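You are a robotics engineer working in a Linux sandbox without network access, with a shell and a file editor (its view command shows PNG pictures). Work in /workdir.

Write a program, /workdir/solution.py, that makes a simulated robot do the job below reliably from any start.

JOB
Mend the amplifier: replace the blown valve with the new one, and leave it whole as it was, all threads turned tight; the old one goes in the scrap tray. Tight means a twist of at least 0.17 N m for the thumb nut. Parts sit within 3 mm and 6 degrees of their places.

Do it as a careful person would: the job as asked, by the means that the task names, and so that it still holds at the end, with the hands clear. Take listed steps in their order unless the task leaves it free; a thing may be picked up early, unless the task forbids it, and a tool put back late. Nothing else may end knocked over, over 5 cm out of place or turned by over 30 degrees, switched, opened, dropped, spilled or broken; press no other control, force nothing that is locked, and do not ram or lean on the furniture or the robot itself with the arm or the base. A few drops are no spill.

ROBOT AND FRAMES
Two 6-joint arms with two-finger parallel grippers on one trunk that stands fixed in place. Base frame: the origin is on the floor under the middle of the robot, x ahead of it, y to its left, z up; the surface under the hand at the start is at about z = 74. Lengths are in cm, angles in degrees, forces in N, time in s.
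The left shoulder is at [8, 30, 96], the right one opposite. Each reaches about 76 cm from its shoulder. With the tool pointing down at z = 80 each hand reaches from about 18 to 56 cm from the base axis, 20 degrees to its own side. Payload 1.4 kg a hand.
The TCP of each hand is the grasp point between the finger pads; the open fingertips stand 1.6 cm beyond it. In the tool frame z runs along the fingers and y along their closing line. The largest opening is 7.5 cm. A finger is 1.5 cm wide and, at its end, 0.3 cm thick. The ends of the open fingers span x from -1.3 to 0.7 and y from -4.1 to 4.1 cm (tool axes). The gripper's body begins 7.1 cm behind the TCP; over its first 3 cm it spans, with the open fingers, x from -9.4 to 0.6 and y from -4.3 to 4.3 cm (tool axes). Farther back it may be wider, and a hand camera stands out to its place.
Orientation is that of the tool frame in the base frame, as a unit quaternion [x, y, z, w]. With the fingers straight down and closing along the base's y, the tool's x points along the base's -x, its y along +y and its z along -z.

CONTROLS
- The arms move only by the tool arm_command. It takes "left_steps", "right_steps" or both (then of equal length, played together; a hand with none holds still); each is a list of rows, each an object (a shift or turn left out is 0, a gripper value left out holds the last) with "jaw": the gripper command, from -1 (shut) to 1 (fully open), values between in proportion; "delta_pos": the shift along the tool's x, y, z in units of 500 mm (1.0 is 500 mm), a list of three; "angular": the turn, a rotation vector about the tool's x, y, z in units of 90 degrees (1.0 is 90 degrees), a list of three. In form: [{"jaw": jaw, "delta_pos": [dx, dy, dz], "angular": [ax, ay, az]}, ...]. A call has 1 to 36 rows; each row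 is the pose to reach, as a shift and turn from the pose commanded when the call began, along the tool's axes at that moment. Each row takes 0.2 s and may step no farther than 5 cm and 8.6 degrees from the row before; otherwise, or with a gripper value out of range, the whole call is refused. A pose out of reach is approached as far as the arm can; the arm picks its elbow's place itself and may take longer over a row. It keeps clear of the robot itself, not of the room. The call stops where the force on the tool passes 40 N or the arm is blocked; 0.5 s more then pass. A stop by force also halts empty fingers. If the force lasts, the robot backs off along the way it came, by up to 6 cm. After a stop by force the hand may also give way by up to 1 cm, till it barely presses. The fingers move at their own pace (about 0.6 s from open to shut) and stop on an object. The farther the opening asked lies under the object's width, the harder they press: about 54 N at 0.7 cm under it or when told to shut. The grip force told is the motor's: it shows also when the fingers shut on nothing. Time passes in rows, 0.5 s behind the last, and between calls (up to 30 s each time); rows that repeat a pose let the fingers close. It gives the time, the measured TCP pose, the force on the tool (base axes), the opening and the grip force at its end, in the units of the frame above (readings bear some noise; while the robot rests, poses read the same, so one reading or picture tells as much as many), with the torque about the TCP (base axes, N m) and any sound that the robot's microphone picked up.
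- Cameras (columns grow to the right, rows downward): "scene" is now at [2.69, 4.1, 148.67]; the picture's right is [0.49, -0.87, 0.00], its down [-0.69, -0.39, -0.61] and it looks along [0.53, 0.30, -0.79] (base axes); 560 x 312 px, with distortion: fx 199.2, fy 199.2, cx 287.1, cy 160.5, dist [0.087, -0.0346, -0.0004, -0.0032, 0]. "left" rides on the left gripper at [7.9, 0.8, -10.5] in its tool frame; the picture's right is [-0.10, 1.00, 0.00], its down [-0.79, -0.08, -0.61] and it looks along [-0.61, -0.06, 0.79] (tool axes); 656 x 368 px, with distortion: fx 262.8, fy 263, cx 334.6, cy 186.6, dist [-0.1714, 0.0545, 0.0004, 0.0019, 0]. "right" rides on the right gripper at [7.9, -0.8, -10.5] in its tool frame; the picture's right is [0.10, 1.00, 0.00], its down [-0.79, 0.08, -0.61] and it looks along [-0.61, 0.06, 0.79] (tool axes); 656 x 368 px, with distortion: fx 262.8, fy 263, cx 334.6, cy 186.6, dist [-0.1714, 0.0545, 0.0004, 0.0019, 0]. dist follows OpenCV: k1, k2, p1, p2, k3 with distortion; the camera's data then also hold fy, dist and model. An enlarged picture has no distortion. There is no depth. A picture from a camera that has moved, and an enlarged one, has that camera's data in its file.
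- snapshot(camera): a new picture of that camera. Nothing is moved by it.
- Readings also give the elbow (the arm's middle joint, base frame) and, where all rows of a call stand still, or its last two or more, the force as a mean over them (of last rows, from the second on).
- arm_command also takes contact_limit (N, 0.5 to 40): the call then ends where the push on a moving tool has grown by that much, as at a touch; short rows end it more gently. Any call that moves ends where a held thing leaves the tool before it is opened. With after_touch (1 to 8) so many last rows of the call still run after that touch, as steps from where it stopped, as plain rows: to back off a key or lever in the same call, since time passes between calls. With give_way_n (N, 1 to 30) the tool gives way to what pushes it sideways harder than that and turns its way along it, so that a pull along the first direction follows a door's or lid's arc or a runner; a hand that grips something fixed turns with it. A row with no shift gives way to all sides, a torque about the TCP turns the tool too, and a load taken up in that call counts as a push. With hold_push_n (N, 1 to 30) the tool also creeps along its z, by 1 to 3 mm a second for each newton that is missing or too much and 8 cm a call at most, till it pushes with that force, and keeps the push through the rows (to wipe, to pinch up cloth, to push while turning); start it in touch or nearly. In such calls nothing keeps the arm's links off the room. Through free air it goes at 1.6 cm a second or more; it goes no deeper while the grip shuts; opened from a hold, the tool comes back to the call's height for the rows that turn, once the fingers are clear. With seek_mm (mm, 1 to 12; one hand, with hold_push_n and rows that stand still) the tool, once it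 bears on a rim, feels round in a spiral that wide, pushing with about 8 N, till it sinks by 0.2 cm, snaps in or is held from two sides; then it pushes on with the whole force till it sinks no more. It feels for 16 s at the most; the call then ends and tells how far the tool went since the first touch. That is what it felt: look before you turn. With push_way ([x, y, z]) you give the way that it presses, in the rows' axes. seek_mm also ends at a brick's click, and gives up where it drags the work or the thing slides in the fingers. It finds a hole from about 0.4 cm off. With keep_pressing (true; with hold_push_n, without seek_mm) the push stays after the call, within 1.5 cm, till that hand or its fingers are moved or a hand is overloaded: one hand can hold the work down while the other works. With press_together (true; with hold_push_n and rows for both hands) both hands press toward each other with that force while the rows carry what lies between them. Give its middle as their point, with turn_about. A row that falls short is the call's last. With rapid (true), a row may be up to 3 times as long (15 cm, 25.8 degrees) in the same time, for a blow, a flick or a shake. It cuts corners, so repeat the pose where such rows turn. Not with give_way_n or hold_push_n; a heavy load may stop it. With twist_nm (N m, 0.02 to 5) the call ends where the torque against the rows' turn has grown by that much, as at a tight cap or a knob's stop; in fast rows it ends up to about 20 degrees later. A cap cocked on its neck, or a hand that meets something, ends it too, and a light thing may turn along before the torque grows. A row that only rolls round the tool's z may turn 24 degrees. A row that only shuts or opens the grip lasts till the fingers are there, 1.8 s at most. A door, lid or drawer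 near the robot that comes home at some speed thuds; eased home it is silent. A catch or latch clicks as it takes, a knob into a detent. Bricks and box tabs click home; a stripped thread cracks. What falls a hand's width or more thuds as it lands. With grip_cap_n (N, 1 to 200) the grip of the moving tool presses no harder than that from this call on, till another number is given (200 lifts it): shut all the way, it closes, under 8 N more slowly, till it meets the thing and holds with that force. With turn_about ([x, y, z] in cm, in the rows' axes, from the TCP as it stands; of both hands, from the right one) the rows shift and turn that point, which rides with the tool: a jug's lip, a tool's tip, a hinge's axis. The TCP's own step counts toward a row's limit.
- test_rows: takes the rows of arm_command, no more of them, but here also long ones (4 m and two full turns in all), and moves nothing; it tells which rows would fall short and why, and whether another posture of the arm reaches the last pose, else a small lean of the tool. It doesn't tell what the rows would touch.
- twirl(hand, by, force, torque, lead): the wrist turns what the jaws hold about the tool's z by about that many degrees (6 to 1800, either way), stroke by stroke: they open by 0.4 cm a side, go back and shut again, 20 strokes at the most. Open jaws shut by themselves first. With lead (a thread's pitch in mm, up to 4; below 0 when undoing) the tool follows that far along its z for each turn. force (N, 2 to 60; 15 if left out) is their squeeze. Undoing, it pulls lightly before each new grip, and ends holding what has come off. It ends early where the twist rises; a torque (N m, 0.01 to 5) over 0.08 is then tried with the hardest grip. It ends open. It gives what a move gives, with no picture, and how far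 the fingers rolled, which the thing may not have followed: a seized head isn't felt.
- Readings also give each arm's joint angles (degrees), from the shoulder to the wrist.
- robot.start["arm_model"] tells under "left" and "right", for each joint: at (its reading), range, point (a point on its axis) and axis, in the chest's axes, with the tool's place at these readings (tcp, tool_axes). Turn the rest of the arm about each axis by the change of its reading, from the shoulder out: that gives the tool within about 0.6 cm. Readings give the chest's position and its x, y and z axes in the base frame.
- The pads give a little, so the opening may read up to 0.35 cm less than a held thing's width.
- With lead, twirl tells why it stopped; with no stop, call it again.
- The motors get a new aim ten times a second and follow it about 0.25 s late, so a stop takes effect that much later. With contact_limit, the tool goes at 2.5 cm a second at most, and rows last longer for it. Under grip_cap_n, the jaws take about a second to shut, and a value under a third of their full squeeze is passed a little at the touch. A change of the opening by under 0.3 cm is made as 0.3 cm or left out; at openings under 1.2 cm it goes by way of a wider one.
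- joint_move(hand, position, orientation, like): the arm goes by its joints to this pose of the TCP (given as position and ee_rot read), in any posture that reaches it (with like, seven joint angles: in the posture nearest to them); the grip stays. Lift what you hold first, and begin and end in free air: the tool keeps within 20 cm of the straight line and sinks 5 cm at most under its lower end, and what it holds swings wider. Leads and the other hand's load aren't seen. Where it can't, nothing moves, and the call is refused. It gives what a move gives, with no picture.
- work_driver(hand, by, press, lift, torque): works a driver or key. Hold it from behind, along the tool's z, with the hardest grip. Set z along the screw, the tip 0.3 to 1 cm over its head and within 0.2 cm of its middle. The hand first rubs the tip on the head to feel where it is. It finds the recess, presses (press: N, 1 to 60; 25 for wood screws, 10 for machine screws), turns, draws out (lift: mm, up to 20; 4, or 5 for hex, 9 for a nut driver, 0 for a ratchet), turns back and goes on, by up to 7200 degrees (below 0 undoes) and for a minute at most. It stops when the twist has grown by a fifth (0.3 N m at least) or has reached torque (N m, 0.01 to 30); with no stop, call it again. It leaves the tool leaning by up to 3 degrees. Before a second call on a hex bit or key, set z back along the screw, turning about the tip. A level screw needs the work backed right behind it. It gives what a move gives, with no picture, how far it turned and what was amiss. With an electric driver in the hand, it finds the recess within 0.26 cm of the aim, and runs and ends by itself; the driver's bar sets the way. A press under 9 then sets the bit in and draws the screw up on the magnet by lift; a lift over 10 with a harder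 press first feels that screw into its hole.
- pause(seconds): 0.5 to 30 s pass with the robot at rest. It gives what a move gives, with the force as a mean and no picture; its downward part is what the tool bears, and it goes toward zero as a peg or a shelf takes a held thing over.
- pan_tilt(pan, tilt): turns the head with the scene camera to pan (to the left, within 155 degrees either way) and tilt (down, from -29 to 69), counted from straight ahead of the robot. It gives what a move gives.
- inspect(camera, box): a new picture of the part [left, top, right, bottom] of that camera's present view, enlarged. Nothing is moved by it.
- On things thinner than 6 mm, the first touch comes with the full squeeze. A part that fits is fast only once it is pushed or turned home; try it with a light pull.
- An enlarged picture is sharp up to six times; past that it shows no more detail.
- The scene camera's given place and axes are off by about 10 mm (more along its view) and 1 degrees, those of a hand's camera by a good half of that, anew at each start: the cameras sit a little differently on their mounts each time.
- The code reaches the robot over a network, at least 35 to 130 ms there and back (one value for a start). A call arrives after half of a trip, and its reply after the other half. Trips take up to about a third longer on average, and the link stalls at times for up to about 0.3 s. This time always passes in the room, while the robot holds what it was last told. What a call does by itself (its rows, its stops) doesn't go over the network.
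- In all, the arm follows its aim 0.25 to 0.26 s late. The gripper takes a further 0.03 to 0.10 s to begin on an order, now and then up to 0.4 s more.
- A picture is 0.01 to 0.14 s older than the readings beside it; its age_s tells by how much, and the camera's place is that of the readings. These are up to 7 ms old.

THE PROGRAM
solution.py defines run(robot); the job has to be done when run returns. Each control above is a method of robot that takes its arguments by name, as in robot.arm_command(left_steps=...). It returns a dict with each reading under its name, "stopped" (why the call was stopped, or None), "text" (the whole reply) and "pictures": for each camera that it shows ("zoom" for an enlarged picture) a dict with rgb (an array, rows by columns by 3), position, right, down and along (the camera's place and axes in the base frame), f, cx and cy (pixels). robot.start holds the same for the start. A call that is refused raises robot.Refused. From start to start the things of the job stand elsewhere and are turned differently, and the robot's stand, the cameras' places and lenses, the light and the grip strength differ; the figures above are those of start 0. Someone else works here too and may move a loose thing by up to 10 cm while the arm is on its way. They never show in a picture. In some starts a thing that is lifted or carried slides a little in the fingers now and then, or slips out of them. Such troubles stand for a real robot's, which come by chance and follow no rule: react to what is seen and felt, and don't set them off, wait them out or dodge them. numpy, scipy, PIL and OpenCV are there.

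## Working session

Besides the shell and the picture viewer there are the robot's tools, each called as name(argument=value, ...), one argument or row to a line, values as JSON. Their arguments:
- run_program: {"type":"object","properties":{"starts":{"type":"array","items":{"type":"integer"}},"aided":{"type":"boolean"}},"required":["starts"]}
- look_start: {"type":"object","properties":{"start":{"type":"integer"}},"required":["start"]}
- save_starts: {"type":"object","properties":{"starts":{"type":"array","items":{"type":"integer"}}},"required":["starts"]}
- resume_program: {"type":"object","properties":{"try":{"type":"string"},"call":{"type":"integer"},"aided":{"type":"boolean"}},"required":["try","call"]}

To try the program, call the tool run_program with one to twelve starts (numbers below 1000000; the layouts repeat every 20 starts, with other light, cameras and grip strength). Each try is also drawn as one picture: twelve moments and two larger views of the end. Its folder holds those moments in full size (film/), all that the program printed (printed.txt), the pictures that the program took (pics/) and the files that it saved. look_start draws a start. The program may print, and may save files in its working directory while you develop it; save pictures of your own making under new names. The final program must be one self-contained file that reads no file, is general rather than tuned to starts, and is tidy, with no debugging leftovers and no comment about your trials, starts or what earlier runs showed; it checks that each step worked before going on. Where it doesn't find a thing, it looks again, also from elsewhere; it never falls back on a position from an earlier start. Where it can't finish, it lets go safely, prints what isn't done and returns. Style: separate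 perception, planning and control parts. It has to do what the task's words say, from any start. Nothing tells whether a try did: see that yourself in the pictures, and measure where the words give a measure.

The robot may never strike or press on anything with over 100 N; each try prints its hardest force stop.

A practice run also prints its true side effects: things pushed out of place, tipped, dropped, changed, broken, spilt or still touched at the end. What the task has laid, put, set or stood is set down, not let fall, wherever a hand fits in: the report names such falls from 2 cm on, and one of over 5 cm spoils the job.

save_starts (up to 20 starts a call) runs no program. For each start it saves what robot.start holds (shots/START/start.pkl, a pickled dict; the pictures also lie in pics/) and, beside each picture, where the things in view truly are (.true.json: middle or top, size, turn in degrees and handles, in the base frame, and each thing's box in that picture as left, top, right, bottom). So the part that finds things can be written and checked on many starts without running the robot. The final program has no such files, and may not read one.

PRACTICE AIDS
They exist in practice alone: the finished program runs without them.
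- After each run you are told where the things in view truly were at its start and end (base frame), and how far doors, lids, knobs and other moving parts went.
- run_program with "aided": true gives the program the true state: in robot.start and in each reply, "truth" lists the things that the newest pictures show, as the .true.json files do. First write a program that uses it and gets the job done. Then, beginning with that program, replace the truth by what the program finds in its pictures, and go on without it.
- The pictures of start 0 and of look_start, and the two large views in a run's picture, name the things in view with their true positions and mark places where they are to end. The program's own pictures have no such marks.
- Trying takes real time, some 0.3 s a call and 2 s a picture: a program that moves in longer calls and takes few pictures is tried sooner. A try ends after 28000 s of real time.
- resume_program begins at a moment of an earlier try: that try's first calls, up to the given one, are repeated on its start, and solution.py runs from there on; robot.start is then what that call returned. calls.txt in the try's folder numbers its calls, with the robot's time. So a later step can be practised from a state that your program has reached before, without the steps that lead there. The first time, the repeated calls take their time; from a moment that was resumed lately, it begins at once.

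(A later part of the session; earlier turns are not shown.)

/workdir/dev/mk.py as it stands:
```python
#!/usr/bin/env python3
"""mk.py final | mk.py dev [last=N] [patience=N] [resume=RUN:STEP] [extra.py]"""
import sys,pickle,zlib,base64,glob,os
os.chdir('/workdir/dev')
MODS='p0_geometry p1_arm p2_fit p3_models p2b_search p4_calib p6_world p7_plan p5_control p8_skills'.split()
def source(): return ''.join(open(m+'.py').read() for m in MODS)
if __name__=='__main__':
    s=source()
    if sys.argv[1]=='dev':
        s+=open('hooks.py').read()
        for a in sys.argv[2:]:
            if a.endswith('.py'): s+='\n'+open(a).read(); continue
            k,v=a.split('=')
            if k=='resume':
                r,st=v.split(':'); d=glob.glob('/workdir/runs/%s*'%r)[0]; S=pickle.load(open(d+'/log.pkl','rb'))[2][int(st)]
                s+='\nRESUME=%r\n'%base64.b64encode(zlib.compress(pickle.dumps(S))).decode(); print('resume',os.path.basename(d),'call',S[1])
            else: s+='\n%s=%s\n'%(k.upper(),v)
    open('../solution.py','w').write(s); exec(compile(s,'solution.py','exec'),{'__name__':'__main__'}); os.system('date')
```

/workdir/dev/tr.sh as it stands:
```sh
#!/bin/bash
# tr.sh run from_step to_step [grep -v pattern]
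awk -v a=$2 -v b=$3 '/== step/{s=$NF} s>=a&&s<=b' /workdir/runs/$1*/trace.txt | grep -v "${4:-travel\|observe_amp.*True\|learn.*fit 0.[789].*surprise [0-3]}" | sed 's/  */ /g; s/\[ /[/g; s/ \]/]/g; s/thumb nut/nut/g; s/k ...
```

View /workdir/pics/a.png

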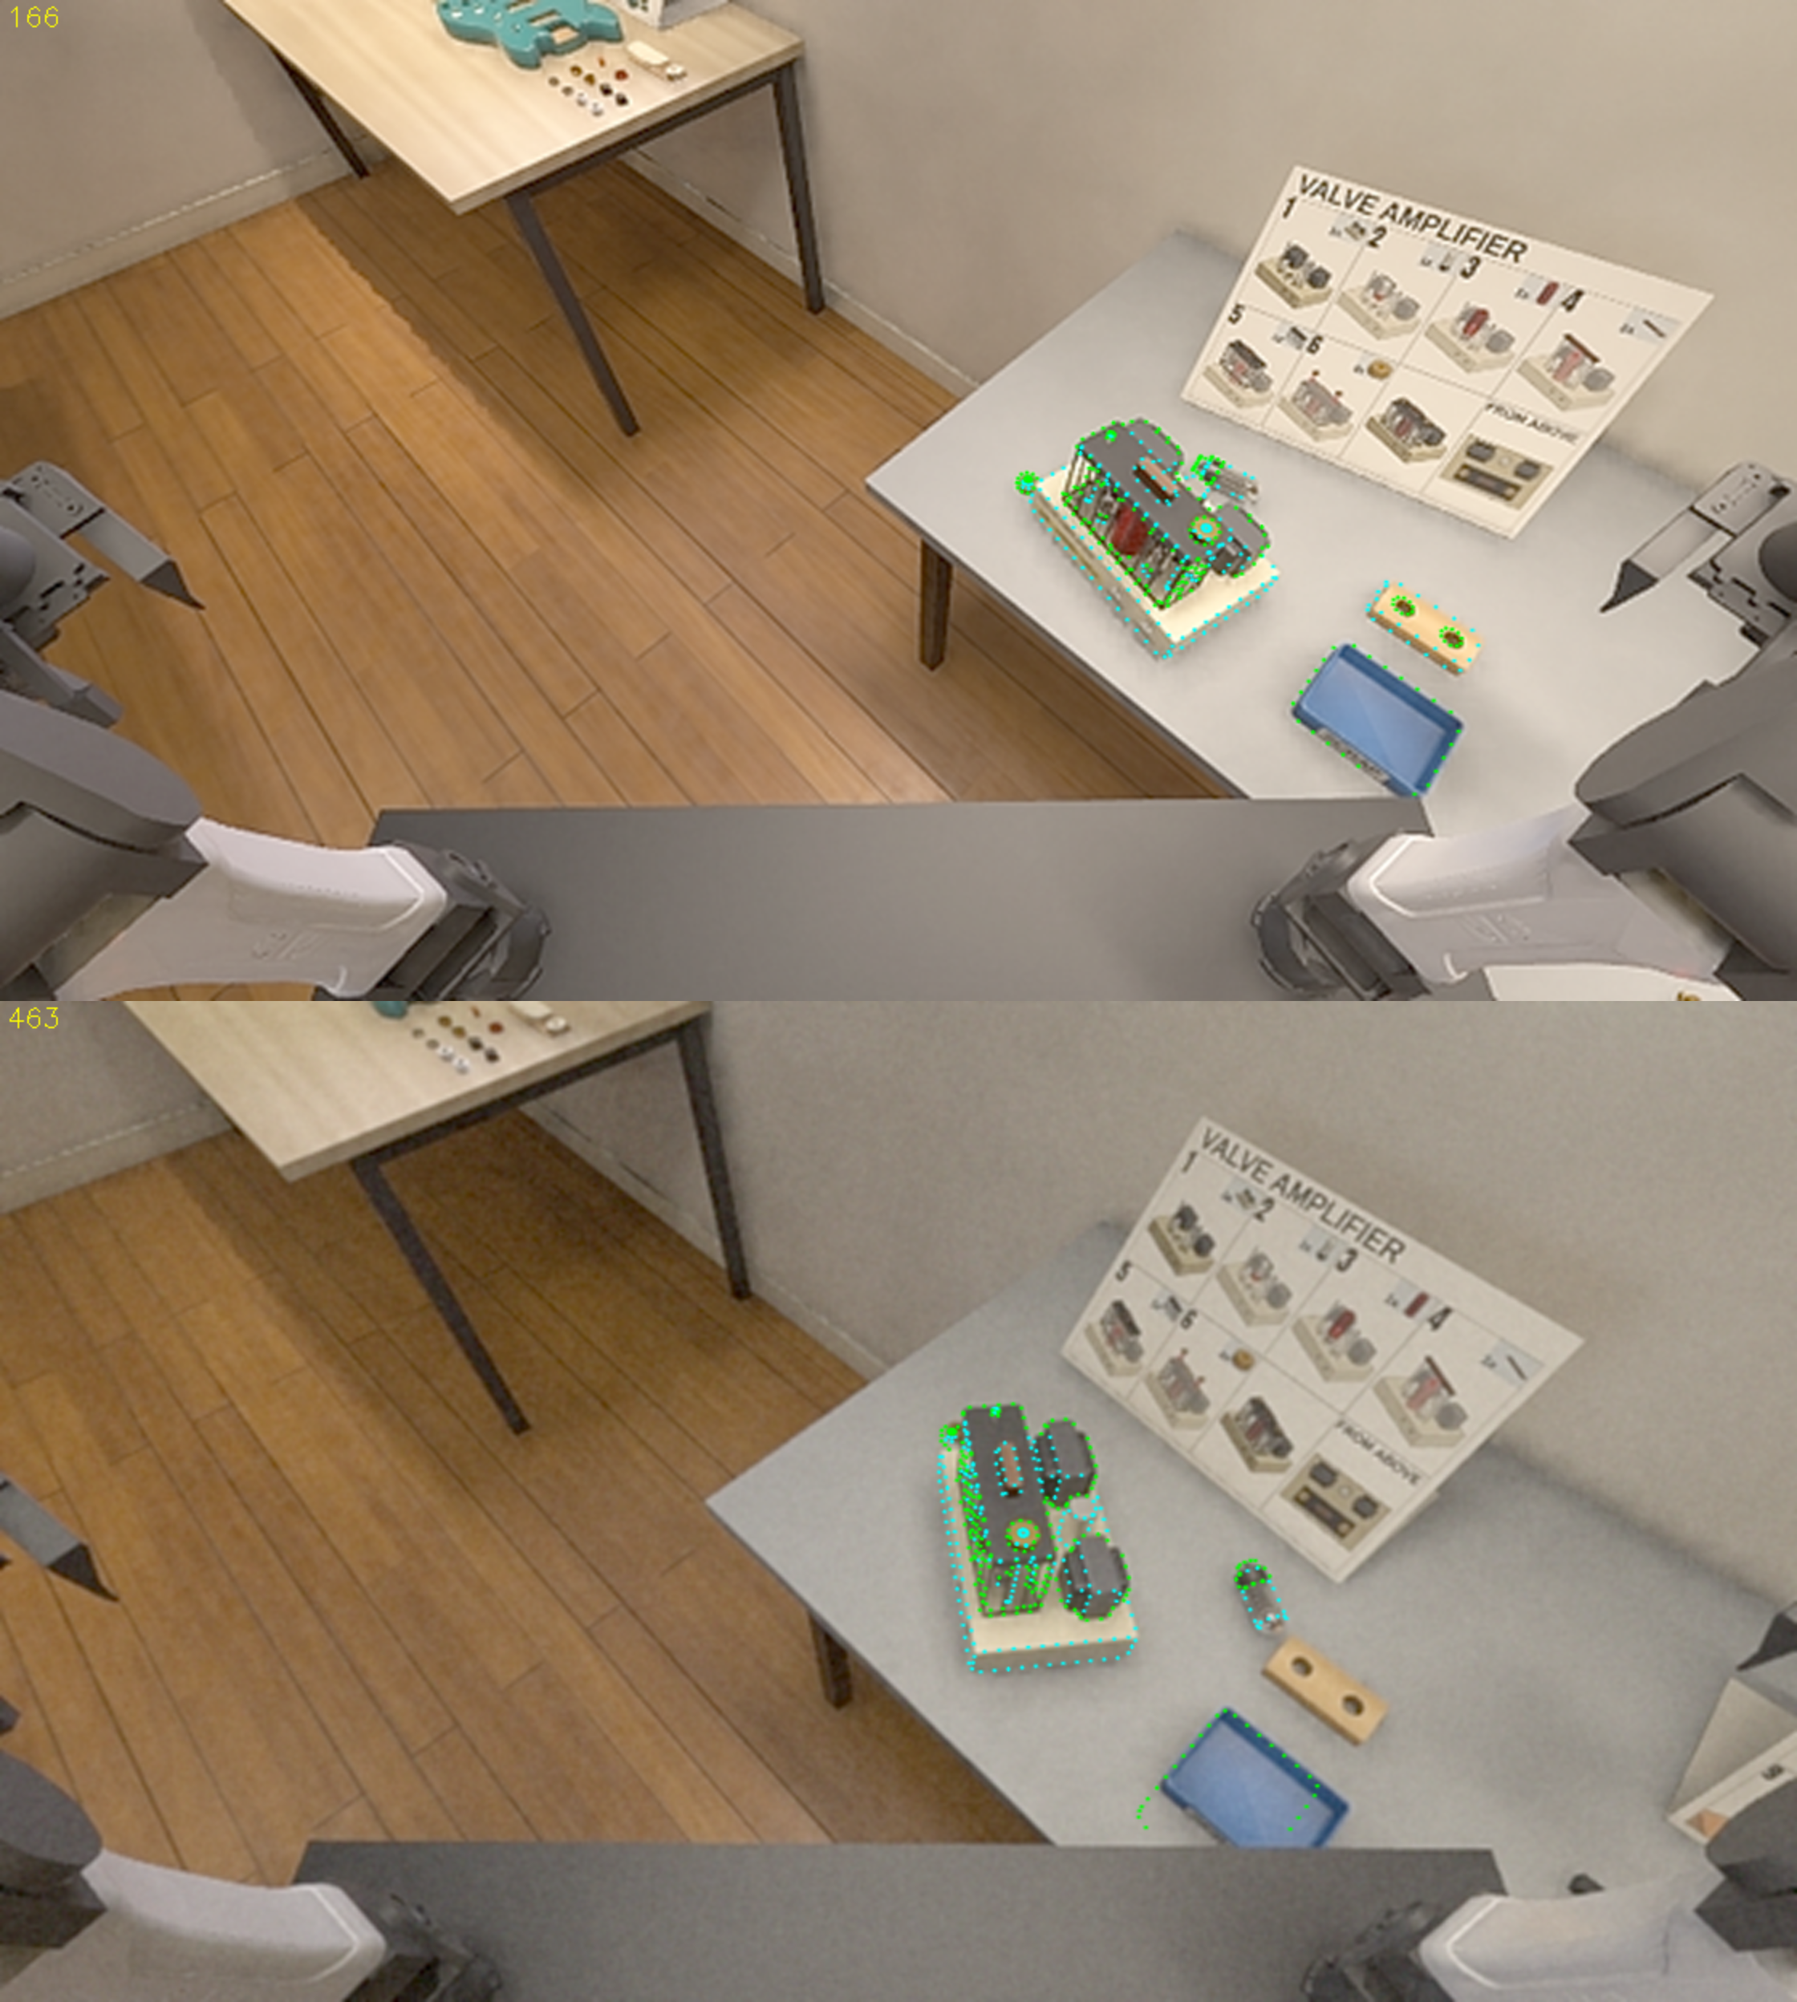

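```bash
cd /workdir/dev; mkdir -p old/0930; cp p*.py hooks.py old/0930/; ./mk.py dev patience=8
```

```text
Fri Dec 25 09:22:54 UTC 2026
```

run_program(
  starts=[92,95,97,99,83,85,87,91],
  aided=true,
)

```text
start 92: the program ran to its end; ended at 1007 s after 644 calls; force stops 0; side effects: none; picture: runs/035_start92/film.png
truly, at the start (base frame, cm): valve amplifier middle [47.6, 15.2, 82.6], turned -69.0 degrees; guard cage middle [44.0, 13.9, 85.7], turned -69.0 degrees; new valve middle [64.6, -3.5, 75.5], turned -141.0 degrees; valve shield middle [44.0, 13.9, 83.8], turned -69.0 degrees; thumb nut middle [41.6, 20.2, 90.6], turned -69.0 degrees; thumb nut middle [46.4, 7.5, 90.6], turned -69.0 degrees; scrap tray top [69.7, -16.3, 74.4], turned 135.0 degrees; scrap tray middle [69.7, -16.3, 75.5], turned -45.0 degrees; leaflet middle [76.6, 29.9, 87.3], turned -35.0 degrees
truly, at the end (base frame, cm): valve amplifier middle [47.6, 15.2, 82.6], turned -69.0 degrees; guard cage middle [44.1, 14.0, 85.7], turned -69.0 degrees; valve shield middle [44.0, 13.9, 83.8], turned -69.0 degrees; thumb nut middle [41.6, 20.2, 90.6], turned -106.0 degrees; thumb nut middle [46.4, 7.5, 90.6], turned -66.0 degrees; blown valve middle [70.2, -16.5, 76.0], turned -97.0 degrees; scrap tray top [69.7, -16.3, 74.4], turned 135.0 degrees
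undone: [] time 1006.4

start 95: the program ran to its end; ended at 976 s after 645 calls; force stops 0; side effects: none; picture: runs/035_start95/film.png
truly, at the start (base frame, cm): valve amplifier middle [51.2, -24.5, 82.6], turned -138.0 degrees; guard cage middle [48.7, -21.7, 85.7], turned -138.0 degrees; new valve middle [32.3, -45.1, 75.5], turned 144.0 degrees; valve shield middle [48.7, -21.7, 83.8], turned -138.0 degrees; thumb nut middle [53.8, -17.1, 90.6], turned -138.0 degrees; thumb nut middle [43.6, -26.2, 90.6], turned -138.0 degrees; scrap tray top [22.6, -44.9, 74.4], turned 45.0 degrees; scrap tray middle [22.6, -44.9, 75.5], turned -135.0 degrees; valve stand middle [41.7, -44.1, 74.9], turned -120.0 degrees; transistor middle [6.9, -63.4, 74.7], turned -135.0 degrees; white jack socket middle [11.2, -67.6, 74.7], turned -135.0 degrees
truly, at the end (base frame, cm): valve amplifier middle [51.2, -24.5, 82.6], turned -138.0 degrees; guard cage middle [48.8, -21.7, 85.7], turned -138.0 degrees; valve shield middle [48.7, -21.7, 83.8], turned -139.0 degrees; thumb nut middle [53.8, -17.1, 90.6], turned 81.0 degrees; thumb nut middle [43.6, -26.2, 90.6], turned -136.0 degrees; blown valve middle [23.3, -45.3, 76.0], turned -39.0 degrees; scrap tray top [22.4, -44.8, 74.4], turned 46.0 degrees; scrap tray middle [22.4, -44.8, 75.5], turned -134.0 degrees; white jack socket middle [11.2, -67.6, 74.7], turned -135.0 degrees; valve stand middle [41.7, -44.1, 74.9], turned -120.0 degrees; black jack socket middle [15.2, -72.0, 74.7], turned -135.0 degrees; blue potentiometer middle [6.7, -72.1, 75.7], turned -135.0 degrees; red potentiometer middle [11.0, -76.3, 75.7], turned -135.0 degrees; circuit board middle [0.7, -75.9, 75.6], turned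 -135.0 degrees; parts rest middle [0.7, -75.9, 74.6], turned -135.0 degrees; foot switch middle [8.3, -83.5, 76.0], turned -135.0 degrees
undone: [] time 975.3

start 97: the program ran to its end; ended at 980 s after 648 calls; force stops 0; side effects: none; picture: runs/035_start97/film.png
truly, at the start (base frame, cm): valve amplifier middle [48.8, 21.2, 82.6], turned -52.0 degrees; guard cage middle [45.8, 18.8, 85.7], turned -52.0 degrees; new valve middle [40.3, 7.8, 75.5], turned -102.0 degrees; valve shield middle [45.8, 18.8, 83.8], turned -52.0 degrees; thumb nut middle [41.6, 24.1, 90.6], turned -52.0 degrees; thumb nut middle [50.0, 13.5, 90.6], turned -52.0 degrees; scrap tray top [62.2, -6.4, 74.4], turned -34.0 degrees; scrap tray middle [62.2, -6.4, 75.5], turned 146.0 degrees; leaflet middle [73.4, 33.1, 87.3], turned -60.0 degrees; transistor middle [81.1, -25.0, 74.7], turned -45.0 degrees; transistor middle [81.2, -33.6, 74.7], turned -45.0 degrees
truly, at the end (base frame, cm): valve amplifier middle [48.8, 21.2, 82.6], turned -52.0 degrees; guard cage middle [45.7, 18.8, 85.7], turned -52.0 degrees; new valve middle [45.8, 18.8, 83.5], turned -43.0 degrees; valve shield middle [45.8, 18.8, 83.8], turned -46.0 degrees; thumb nut middle [41.6, 24.1, 90.6], turned -88.0 degrees; thumb nut middle [50.0, 13.5, 90.6], turned -136.0 degrees; blown valve middle [62.6, -6.8, 76.0], turned 56.0 degrees; scrap tray top [62.2, -6.4, 74.4], turned -34.0 degrees
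While tightening a thumb nut: the thumb nut is not where it was.
undone: [] time 979.4

start 99: the program ran to its end; ended at 1084 s after 715 calls; force stops 0; side effects: none; picture: runs/035_start99/film.png
truly, at the start (base frame, cm): valve amplifier middle [46.9, 10.2, 82.6], turned -85.0 degrees; guard cage middle [43.1, 9.9, 85.7], turned -85.0 degrees; new valve middle [72.8, -22.0, 75.6], turned -169.0 degrees; valve shield middle [43.1, 9.9, 83.8], turned -85.0 degrees; thumb nut middle [42.5, 16.7, 90.6], turned -85.0 degrees; thumb nut middle [43.7, 3.1, 90.6], turned -85.0 degrees; scrap tray top [61.2, -14.5, 74.4], turned -27.0 degrees; scrap tray middle [61.2, -14.5, 75.5], turned 153.0 degrees; leaflet middle [74.7, 27.0, 87.3], turned -56.0 degrees; valve stand middle [79.1, -13.1, 74.9], turned -45.0 degrees
truly, at the end (base frame, cm): valve amplifier middle [46.9, 10.2, 82.6], turned -85.0 degrees; guard cage middle [43.0, 10.0, 85.7], turned -85.0 degrees; new valve middle [43.1, 9.9, 83.5], turned -126.0 degrees; valve shield middle [43.1, 9.9, 83.8], turned -85.0 degrees; thumb nut middle [42.5, 16.7, 90.6], turned -94.0 degrees; thumb nut middle [43.7, 3.1, 90.6], turned -63.0 degrees; blown valve middle [60.0, -13.3, 76.0], turned 46.0 degrees; scrap tray top [61.2, -14.5, 74.4], turned -27.0 degrees
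While taking off the thumb nut: the left arm was stopped (stopped in row 4 (left hand): the held thing left the tool; the commanded pose is now the measured one).
While fitting the new valve: the right arm was stopped (stopped in row 3 (right hand): the held thing left the tool; the commanded pose is now the measured one).
undone: [] time 1083.6

start 83: the program ran to its end; ended at 995 s after 660 calls; force stops 0; side effects: none; picture: runs/035_start83/film.png
truly, at the start (base frame, cm): valve amplifier middle [41.4, 11.6, 82.6], turned -74.0 degrees; guard cage middle [37.7, 10.6, 85.7], turned -74.0 degrees; new valve middle [64.3, -11.8, 75.5], turned 54.0 degrees; valve shield middle [37.7, 10.6, 83.8], turned -74.0 degrees; thumb nut middle [35.9, 17.1, 90.6], turned -74.0 degrees; thumb nut middle [39.6, 4.0, 90.6], turned -74.0 degrees; scrap tray top [37.7, -15.8, 74.4], turned 90.0 degrees; transistor middle [39.7, -40.0, 74.7], turned -90.0 degrees; white jack socket middle [45.7, -39.8, 74.7], turned -90.0 degrees; scrap tray middle [37.7, -15.8, 75.5], turned -90.0 degrees; black jack socket middle [51.7, -40.2, 74.7], turned -90.0 degrees; yellow potentiometer middle [39.7, -46.2, 75.7], turned -90.0 degrees; blue potentiometer middle [45.7, -46.2, 75.7], turned -90.0 degrees; valve stand middle [51.7, -15.2, 74.9], turned -90.0 degrees; red potentiometer middle [51.7, -46.2, 75.7], turned -90.0 degrees; circuit board middle [44.2, -53.2, 75.6], turned -90.0 degrees
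truly, at the end (base frame, cm): valve amplifier middle [41.4, 11.6, 82.6], turned -74.0 degrees; guard cage middle [37.7, 10.5, 85.7], turned -75.0 degrees; new valve middle [37.7, 10.6, 83.5], turned 4.0 degrees; valve shield middle [37.7, 10.6, 83.8], turned -74.0 degrees; thumb nut middle [35.9, 17.1, 90.6], turned -159.0 degrees; thumb nut middle [39.6, 4.0, 90.6], turned 170.0 degrees; blown valve middle [37.2, -15.7, 76.0], turned -179.0 degrees; scrap tray top [37.7, -15.8, 74.4], turned 90.0 degrees; pedal battery middle [32.7, -53.2, 74.8], turned -90.0 degrees; yellow potentiometer middle [39.7, -46.2, 75.7], turned -90.0 degrees; circuit board middle [44.2, -53.2, 75.6], turned -90.0 degrees; parts rest middle [44.2, -53.2, 74.6], turned -90.0 degrees; pedal base middle [44.2, -64.0, 75.0], turned -90.0 degrees; blue potentiometer middle [45.7, -46.2, 75.7], turned -90.0 degrees; white jack socket middle [45.7, -39.8, 74.7], turned -90.0 degrees; pedal cover middle [44.2, -74.8, 75.5], turned -90.0 degrees
While fitting the new valve: the right arm was stopped (stopped in row 6 (right hand): the held thing left the tool; the commanded pose is now the measured one).
undone: [] time 995.0

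start 85: the program ran to its end; ended at 1136 s after 857 calls; force stops 0; side effects: none; picture: runs/035_start85/film.png
truly, at the start (base frame, cm): valve amplifier middle [47.5, 12.4, 82.6], turned -94.0 degrees; guard cage middle [43.7, 12.7, 85.7], turned -94.0 degrees; new valve middle [70.9, 3.0, 75.5], turned 70.0 degrees; valve shield middle [43.7, 12.7, 83.8], turned -94.0 degrees; thumb nut middle [44.2, 19.5, 90.6], turned -94.0 degrees; thumb nut middle [43.2, 5.9, 90.6], turned -94.0 degrees; scrap tray top [64.1, -13.5, 74.4], turned 124.0 degrees; scrap tray middle [64.1, -13.5, 75.5], turned -56.0 degrees; leaflet middle [74.5, 28.3, 87.3], turned -57.0 degrees; valve stand middle [72.1, -6.0, 74.9], turned -45.0 degrees; transistor middle [81.1, -32.0, 74.7], turned -45.0 degrees
truly, at the end (base frame, cm): valve amplifier middle [47.5, 12.4, 82.6], turned -94.0 degrees; keeper bar middle [45.1, 12.6, 88.6], turned -95.0 degrees; guard cage middle [31.0, 28.1, 80.3], turned -136.0 degrees; new valve middle [43.7, 12.7, 83.5], turned -162.0 degrees; valve shield middle [43.7, 12.7, 83.8], turned -94.0 degrees; thumb nut middle [31.2, 15.1, 74.6], turned -107.0 degrees; thumb nut middle [31.2, 7.9, 74.6], turned 126.0 degrees; blown valve middle [64.8, -13.4, 75.9], turned 53.0 degrees; scrap tray top [64.1, -13.5, 74.4], turned 124.0 degrees
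While taking off the guard cage: the left arm was stopped (stopped in row 5 (left hand): the held thing left the tool; the commanded pose is now the measured one).
While scrapping the blown valve: the blown valve does not come out.
While fitting the keeper bar: the keeper bar is not where it was.
While fitting the keeper bar: the keeper bar does not sit right.
While fitting the keeper bar: cannot find the keeper bar.
While fitting the keeper bar: cannot find the keeper bar.
While fitting the keeper bar: cannot find the keeper bar.
While fitting the keeper bar: cannot find the keeper bar.
undone: ['fitting the keeper bar', 'fitting the guard cage', 'tightening a thumb nut', 'tightening a thumb nut', 'checking the amplifier'] time 1135.5

start 87: the program ran to its end; ended at 1081 s after 734 calls; force stops 0; side effects: none; picture: runs/035_start87/film.png
truly, at the start (base frame, cm): valve amplifier middle [52.9, 12.4, 82.6], turned -82.0 degrees; guard cage middle [49.1, 11.9, 85.7], turned -82.0 degrees; new valve middle [61.8, -6.6, 75.6], turned 150.0 degrees; valve shield middle [49.1, 11.9, 83.8], turned -82.0 degrees; thumb nut middle [48.2, 18.7, 90.6], turned -82.0 degrees; thumb nut middle [50.0, 5.2, 90.6], turned -82.0 degrees; scrap tray top [42.2, -19.9, 74.4], turned -72.0 degrees; scrap tray middle [42.2, -19.9, 75.5], turned 108.0 degrees; valve stand middle [56.7, -25.2, 74.9], turned -90.0 degrees; transistor middle [44.7, -50.0, 74.7], turned -90.0 degrees; white jack socket middle [50.7, -49.8, 74.7], turned -90.0 degrees; black jack socket middle [56.7, -50.2, 74.7], turned -90.0 degrees; transistor middle [38.7, -56.2, 74.7], turned -90.0 degrees; yellow potentiometer middle [44.7, -56.2, 75.7], turned -90.0 degrees; blue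 potentiometer middle [50.7, -56.2, 75.7], turned -90.0 degrees; red potentiometer middle [56.7, -56.2, 75.7], turned -90.0 degrees
truly, at the end (base frame, cm): valve amplifier middle [52.9, 12.4, 82.6], turned -82.0 degrees; guard cage middle [49.1, 11.8, 85.7], turned -82.0 degrees; new valve middle [49.1, 11.9, 83.5], turned 31.0 degrees; valve shield middle [49.1, 11.9, 83.8], turned -83.0 degrees; thumb nut middle [48.2, 18.7, 90.6], turned 108.0 degrees; thumb nut middle [50.0, 5.2, 90.6], turned -109.0 degrees; blown valve middle [42.2, -19.5, 75.9], turned -171.0 degrees; scrap tray top [42.2, -19.9, 74.4], turned -72.0 degrees; transistor middle [38.7, -56.2, 74.7], turned -90.0 degrees; pedal battery middle [37.7, -63.2, 74.8], turned -90.0 degrees; yellow potentiometer middle [44.7, -56.2, 75.7], turned -90.0 degrees; transistor middle [44.7, -50.0, 74.7], turned -90.0 degrees; circuit board middle [49.2, -63.2, 75.6], turned -90.0 degrees; blue potentiometer middle [50.7, -56.2, 75.7], turned -90.0 degrees; white jack socket middle [50.7, -49.8, 74.7], turned -90.0 degrees; parts rest middle [49.2, -63.2, 74.6], turned -90.0 degrees
undone: [] time 1080.9

start 91: the program ran to its end; ended at 963 s after 628 calls; force stops 0; side effects: none; picture: runs/035_start91/film.png
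truly, at the start (base frame, cm): valve amplifier middle [44.9, 8.7, 82.6], turned -73.0 degrees; guard cage middle [41.3, 7.6, 85.7], turned -73.0 degrees; new valve middle [63.6, 16.9, 75.5], turned 119.0 degrees; valve shield middle [41.3, 7.6, 83.8], turned -73.0 degrees; thumb nut middle [39.3, 14.1, 90.6], turned -73.0 degrees; thumb nut middle [43.3, 1.1, 90.6], turned -73.0 degrees; scrap tray top [62.6, -9.3, 74.4], turned 135.0 degrees; scrap tray middle [62.6, -9.3, 75.5], turned -45.0 degrees; leaflet middle [77.7, 32.1, 87.3], turned -50.0 degrees; transistor middle [81.2, -33.6, 74.7], turned -45.0 degrees; transistor middle [81.1, -25.0, 74.7], turned -45.0 degrees
truly, at the end (base frame, cm): valve amplifier middle [44.9, 8.7, 82.6], turned -73.0 degrees; guard cage middle [41.2, 7.6, 85.7], turned -73.0 degrees; new valve middle [41.3, 7.6, 83.5], turned 89.0 degrees; valve shield middle [41.3, 7.6, 83.8], turned -73.0 degrees; thumb nut middle [39.3, 14.1, 90.6], turned -35.0 degrees; thumb nut middle [43.3, 1.1, 90.6], turned -82.0 degrees; blown valve middle [62.4, -10.6, 76.0], turned 84.0 degrees; scrap tray top [62.6, -9.3, 74.4], turned 135.0 degrees
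undone: [] time 962.2
```

```bash
cd /workdir/dev; W=190 ./tr.sh 035_start85 3 9 "learn |observe_amp|travel|fit_resting|fit_gripped" | cut -c1-200 | awk 'NR<175'
```

```text
 163 272.1 == step 3
 163 272.1 take_off(cage)
 163 272.1 transfer(cage, .) -> l14 cost 2.9 
 163 272.1 bring(cage, .)
 163 272.1 transfer(cage, .) -> l14 cost 2.9 
 163 272.1 grasp(cage, l14, @[43.7 13.1 79.4])
 164 277.9 travel(left, @[43.2 13.1 96.5], 7.15) -> None 
 165 277.9 learn left fit 0.78/587 surprise 4.6
 165 277.9 observe_amplifier(view165) -> True 
 170 284.4 close 200 width 4.77 grip 50.3
 170 284.4 -> True cage at [43.77 13.13 85.66] err [0.07 0.43 -0.04] tilt 0.0/0 
 171 284.4 learn left fit 0.79/718 surprise 1.6
 171 284.4 observe_amplifier(view171) -> True 
 172 284.4 fit_gripped(view172, cage, 0.25, 2.50) -> fit 0.80/615 
 172 284.4 bias [0.03 -0. -0.01 -0.01 -0.1 0.02] cage at [43.78 13.13 85.66] err [0.08 0.43 -0.04] tilt 0.0/0
 172 284.4 lift(left, cage)
 174 289.0 !! stopped: stopped in row 5 (left hand): the held thing left the tool; the commanded pose is now the measured one
 174 289.0 !! TROUBLE the left arm was stopped (stopped in row 5 (left hand): the held thing left the tool; the commanded pose is now the measured one)
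 174 289.0 recover(cage)
 174 289.0 back_off()
 178 294.8 travel(left, @[23.2 54.6 102.]) -> None 
 183 296.6 fit_seated(view183, cage) -> fit 0.83/506 
 183 296.6 survey((amplifier), ())
 187 298.5 learn scene fit 0.64/468 surprise 3.2
 187 298.5 observe_amplifier(view187) -> True 
 190 300.6 take_off(cage)
 190 300.6 transfer(new, ., (nut,nut,cage,bar)) -> None 
 190 300.6 allot_spots() -> None cpu 2.6
 190 300.6 bring(cage, .)
 190 300.6 transfer(cage, .) -> l14 cost 2.9 
 190 300.6 grasp(cage, l14, @[43.7 13.1 79.4])
 191 307.2 travel(left, @[43.2 13.1 96.5], 7.15) -> None 
 192 307.2 observe_amplifier(view192) -> False 
 193 307.2 learn scene fit 0.65/394 surprise 2.9
 193 307.2 observe_amplifier(view193) -> True 
 193 307.2 learn left fit 0.67/518 surprise 4.5
 193 307.2 observe_amplifier(view192) -> True 
 193 307.2 relearn_arm(view192) -> True 
 199 316.1 close 200 width 4.77 grip 49.6
 199 316.1 -> True cage at [43.69 13.14 85.65] err [0.09 0.34 -1.65] tilt 0.0/5 
 200 316.1 learn left fit 0.66/605 surprise 1.6
 200 316.1 observe_amplifier(view200) -> True 
 201 316.1 fit_gripped(view201, cage, 0.25, 2.50) -> fit 0.77/593 
 201 316.1 bias [0.01 0.01 -0.01 0.01 -0.11 0.03] cage at [43.69 13.14 85.65] err [0.09 0.34 -1.65] tilt 0.0/5
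 201 316.1 lift(left, cage)
 204 322.2 -> cage at [43.52 13.29 98.84] err [0.72 0.19 -1.56] tilt 0.9/5 
 204 322.2 transfer(cage, .) -> l14 cost 0.6 
 205 326.7 travel(left, @[31.5 28.5 91.5]) -> None 
 206 326.7 fit_gripped(view206, cage, 0.25, 2.50) -> fit 0.81/688 
 206 326.7 sight_load(left, cage) -> cage at [30.98 28.19 84.76] err [-0.42 -0.61 -0.24] tilt 1.7/4 
 206 326.7 set_down(left, cage, @[32. 28. 74.4])
 211 333.2 release(left, cage) -> cage at [30.84 27.96 80.53] err [-0.16 -0.14 0.23] tilt 1.9/0 
 211 333.2 -> cage at [30.84 27.96 80.53] err [-0.16 -0.14 0.23] tilt 0.0/0 
 212 333.2 fit_resting(view212, cage, @[30.8 28. 74.2], 0.60, 4) -> fit 0.85/531 
 212 333.2 sight(cage, left) -> cage at [30.09 27.47 80.39] err [-0.91 -0.63 0.09] tilt 5.4/0 
 212 333.2 stand_up(cage)
 212 333.2 == step 4
 212 333.2 take_off(bar)
 212 333.2 transfer(bar, .) -> l13 cost 4.5 
 212 333.2 bring(bar, .)
 212 333.2 transfer(bar, .) -> l13 cost 4.5 
 212 333.2 grasp(bar, l13, @[43.7 13.1 88.2])
 213 338.9 travel(left, @[43.7 13.3 94.5], 3.10) -> None 
 214 338.9 observe_amplifier(view214) -> False 
 215 338.9 learn scene fit 0.94/488 surprise 1.6
 215 338.9 observe_amplifier(view215) -> True 
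 215 338.9 learn left fit 0.93/375 surprise 3.7
 215 338.9 observe_amplifier(view214) -> True 
 215 338.9 relearn_arm(view214) -> True 
 221 346.5 close 35 width 1.71 grip 29.1
 221 346.5 -> True bar at [43.78 13.09 88.55] err [0.08 0.39 -0.05] tilt 0.0/0 
 222 346.5 learn left fit 0.91/301 surprise 2.0
 222 346.5 observe_amplifier(view222) -> True 
 223 346.5 fit_gripped(view223, bar, 0.25, 2.50) -> fit 0.95/90 
 223 346.5 bias [-0.04 0. -0.08 -0.1 0.83 0.23] bar at [43.77 13.1 88.55] err [0.07 0.4 -0.05] tilt 0.0/0
 223 346.5 lift(left, bar)
 225 349.6 -> bar at [43.55 13.02 93.19] err [-0.05 0.32 0.09] tilt 0.8/1 
 225 349.6 transfer(bar, .) -> l13 cost 0.1 
 226 355.5 travel(left, @[25. 11. 81.]) -> None 
 227 355.5 fit_gripped(view227, bar, 0.25, 2.50) -> fit 0.94/83 
 227 355.5 sight_load(left, bar) -> bar at [25.04 11. 79.61] err [-0.06 -0.4 0.31] tilt 1.5/1 
 227 355.5 set_down(left, bar, @[25. 11. 74.4])
 232 362.1 release(left, bar) -> bar at [24.89 11.02 74.71] err [-0.21 -0.48 0.31] tilt 0.4/0 
 232 362.1 -> bar at [24.89 11.02 74.71] err [-0.21 -0.48 0.31] tilt 0.0/0 
 233 362.1 fit_resting(view233, bar, @[24.9 11. 74.3], 0.60, 4) -> fit 0.99/156 
 233 362.1 sight(bar, left) -> bar at [24.94 11.04 74.61] err [-0.16 -0.46 0.21] tilt 0.1/0 
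 233 362.1 stand_up(bar)
 233 362.1 == step 5
 233 362.1 take_off(shield)
 233 362.1 transfer(shield, .) -> l16 cost 1.3 
 233 362.1 bring(shield, .)
 233 362.1 transfer(shield, .) -> l16 cost 1.3 
 233 362.1 grasp(shield, l16, @[43.8 13.1 79.3])
 234 365.7 travel(left, @[43.4 13.2 92.], 6.40) -> None 
 235 365.7 learn left fit 0.90/519 surprise 4.1
 235 365.7 observe_amplifier(view235) -> True 
 241 372.2 close 30 width 3.91 grip 29.7
 241 372.2 -> True shield at [43.78 13.09 83.75] err [0.08 0.39 -0.05] tilt 0.0/0 
 242 372.2 learn left fit 0.93/434 surprise 1.0
 242 372.2 observe_amplifier(view242) -> True 
 243 372.2 fit_gripped(view243, shield, 0.25, 2.50) -> fit 0.88/169 
 243 372.2 bias [-0.05 0.02 0.01 0.01 0.19 -0.01] shield at [43.78 13.08 83.75] err [0.08 0.38 -0.05] tilt 0.0/0
 243 372.2 lift(left, shield)
 244 374.1 heard pop
 246 377.7 -> shield at [43.77 12.97 96.6] err [0.27 0.27 0.1] tilt 0.5/0 
 246 377.7 transfer(shield, .) -> l16 cost 0.3 
 247 382.2 travel(left, @[45.6 34. 86.8]) -> None 
 248 382.2 fit_gripped(view248, shield, 0.25, 2.50) -> fit 0.91/167 
 248 382.2 sight_load(left, shield) -> shield at [45.9 33.95 83.44] err [-0.1 0.55 -0.16] tilt 0.3/0 
 248 382.2 set_down(left, shield, @[46. 34. 74.4])
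 254 389.8 release(left, shield) -> shield at [45.95 34.03 78.21] err [-0.25 0.63 -0.19] tilt 0.2/0 
 254 389.8 -> shield at [45.95 34.03 78.21] err [-0.25 0.63 -0.19] tilt 0.0/0 
 255 389.8 fit_resting(view255, shield, @[45.9 34. 73.8], 0.60, 4) -> fit 0.83/173 
 255 389.8 sight(shield, left) -> shield at [46.07 34.16 78.35] err [-0.13 0.76 -0.05] tilt 0.4/0 
 255 389.8 stand_up(shield)
 255 389.8 stand_up(nut)
 255 389.8 stand_up(nut)
 255 389.8 == step 6
 255 389.8 scrap(old)
 255 389.8 bring(old, .)
 255 389.8 transfer(old, .) -> r8 cost 16.8 cpu 1.7
 255 389.8 grasp(old, r8, @[43.8 13.1 79.4])
 256 394.8 travel(left, @[23.2 54.6 102.]) -> None 
 258 403.4 travel(right, @[43.4 13.1 90.3], 4.35) -> None 
 259 403.4 learn right fit 0.92/530 surprise 2.7
 259 403.4 observe_amplifier(view259) -> True 
 266 410.7 close 25 width 2.79 grip 24.2
 266 410.7 -> True old at [43.77 13.14 83.44] err [0.07 0.44 -0.06] tilt 0.0/0 
 267 410.7 learn right fit 0.93/498 surprise 1.9
 267 410.7 observe_amplifier(view267) -> True 
 268 410.7 fit_gripped(view268, old, 0.25, 2.50) -> fit 0.96/205 
 268 410.7 bias [0.22 -0.05 -0.46 0.15 -0.33 0.1] old at [43.77 13.16 83.45] err [0.07 0.46 -0.05] tilt 0.0/0
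 268 410.7 lift(right, old)
 273 418.0 !! TROUBLE the old does not come out
 273 418.0 recover(old)
 273 418.0 back_off()
 279 431.4 travel(right, @[23.2 -54.6 102.]) -> None 
 279 431.4 survey((amplifier), ())
 283 432.4 learn scene fit 0.95/521 surprise 1.1
 283 432.4 observe_amplifier(view283) -> True 
 286 433.9 scrap(old)
 286 433.9 bring(old, .)
 286 433.9 transfer(old, .) -> l0>r37 cost 21.4 cpu 3.7
 286 433.9 grasp(old, l0, @[43.7 13.2 79.4])
 287 443.6 travel(left, @[43.7 13.5 90.3], 5.35) -> None 
 288 443.6 learn left fit 0.89/332 surprise 2.5
 288 443.6 observe_amplifier(view288) -> True 
 295 451.3 close 25 width 2.79 grip 23.7
 295 451.3 -> True old at [43.74 13.15 83.45] err [0.04 0.45 -0.05] tilt 0.0/0 
 296 451.3 learn left fit 0.87/274 surprise 1.0
 296 451.3 observe_amplifier(view296) -> True 
 297 451.3 fit_gripped(view297, old, 0.25, 2.50) -> fit 0.87/80 
 297 451.3 bias [0.2 0.01 0.01 0.06 -1.84 -0.02] old at [43.74 13.15 83.45] err [0.04 0.45 -0.05] tilt 0.0/0
 297 451.3 lift(left, old)
 299 454.4 heard pop
 301 456.7 -> old at [43.43 13.19 90.4] err [-0.07 0.39 -0.] tilt 0.8/0 
 301 456.7 transfer(old, .) -> l0>r37 cost 21.0 cpu 1.7
 301 456.7 hand_over(old, l0, r37)
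 302 456.7 fit_gripped(view302, old, 0.25, 2.50) -> fit 0.94/140 
 302 456.7 sight_load(left, old) -> old at [43.57 13.26 90.43] err [0.07 0.46 0.03] tilt 0.5/0 
 303 464.1 travel(left, @[39.5 -11.5 101.5]) -> None 
 304 467.1 travel(right, @[39.8 -18.1 102.2], 4.75) -> None 
 312 474.8 close 25 width 3.08 grip 23.9
 314 477.6 transfer(old, .) -> r37 cost 7.0 cpu 1.6
 315 483.6 travel(left, @[23.2 54.6 102.]) -> None 
 316 487.8 travel(right, @[65.6 -13.8 82.2]) -> None 
 317 487.8 fit_gripped(view317, old, 0.25, 2.50) -> fit 0.83/111 
 317 487.8 sight_load(right, old) -> old at [64.36 -12.93 80.57] err [0.66 0.67 -0.43] tilt 104.6/106 
 318 487.8 fit_resting(view318, tray, @[64.5 -12.7 74.], 0.60, 4) -> fit 0.91/136 
 318 487.8 sight(tray, right, scene) -> tray at [64.98 -13.04 74.85] err [0.88 0.46 -0.65] tilt 0.8/0 
 318 487.8 set_down(right, old, @[68.2 -15.3 76.8])
 323 494.3 release(right, old) -> old at [65.3 -12.64 76.23] err [0.5 0.76 0.33] tilt 104.8/92 
 323 494.3 -> old at [65.3 -12.64 76.24] err [0.5 0.76 0.34] tilt 92.0/92 
 324 498.5 travel(right, @[23.2 -54.6 102.]) -> None 
```

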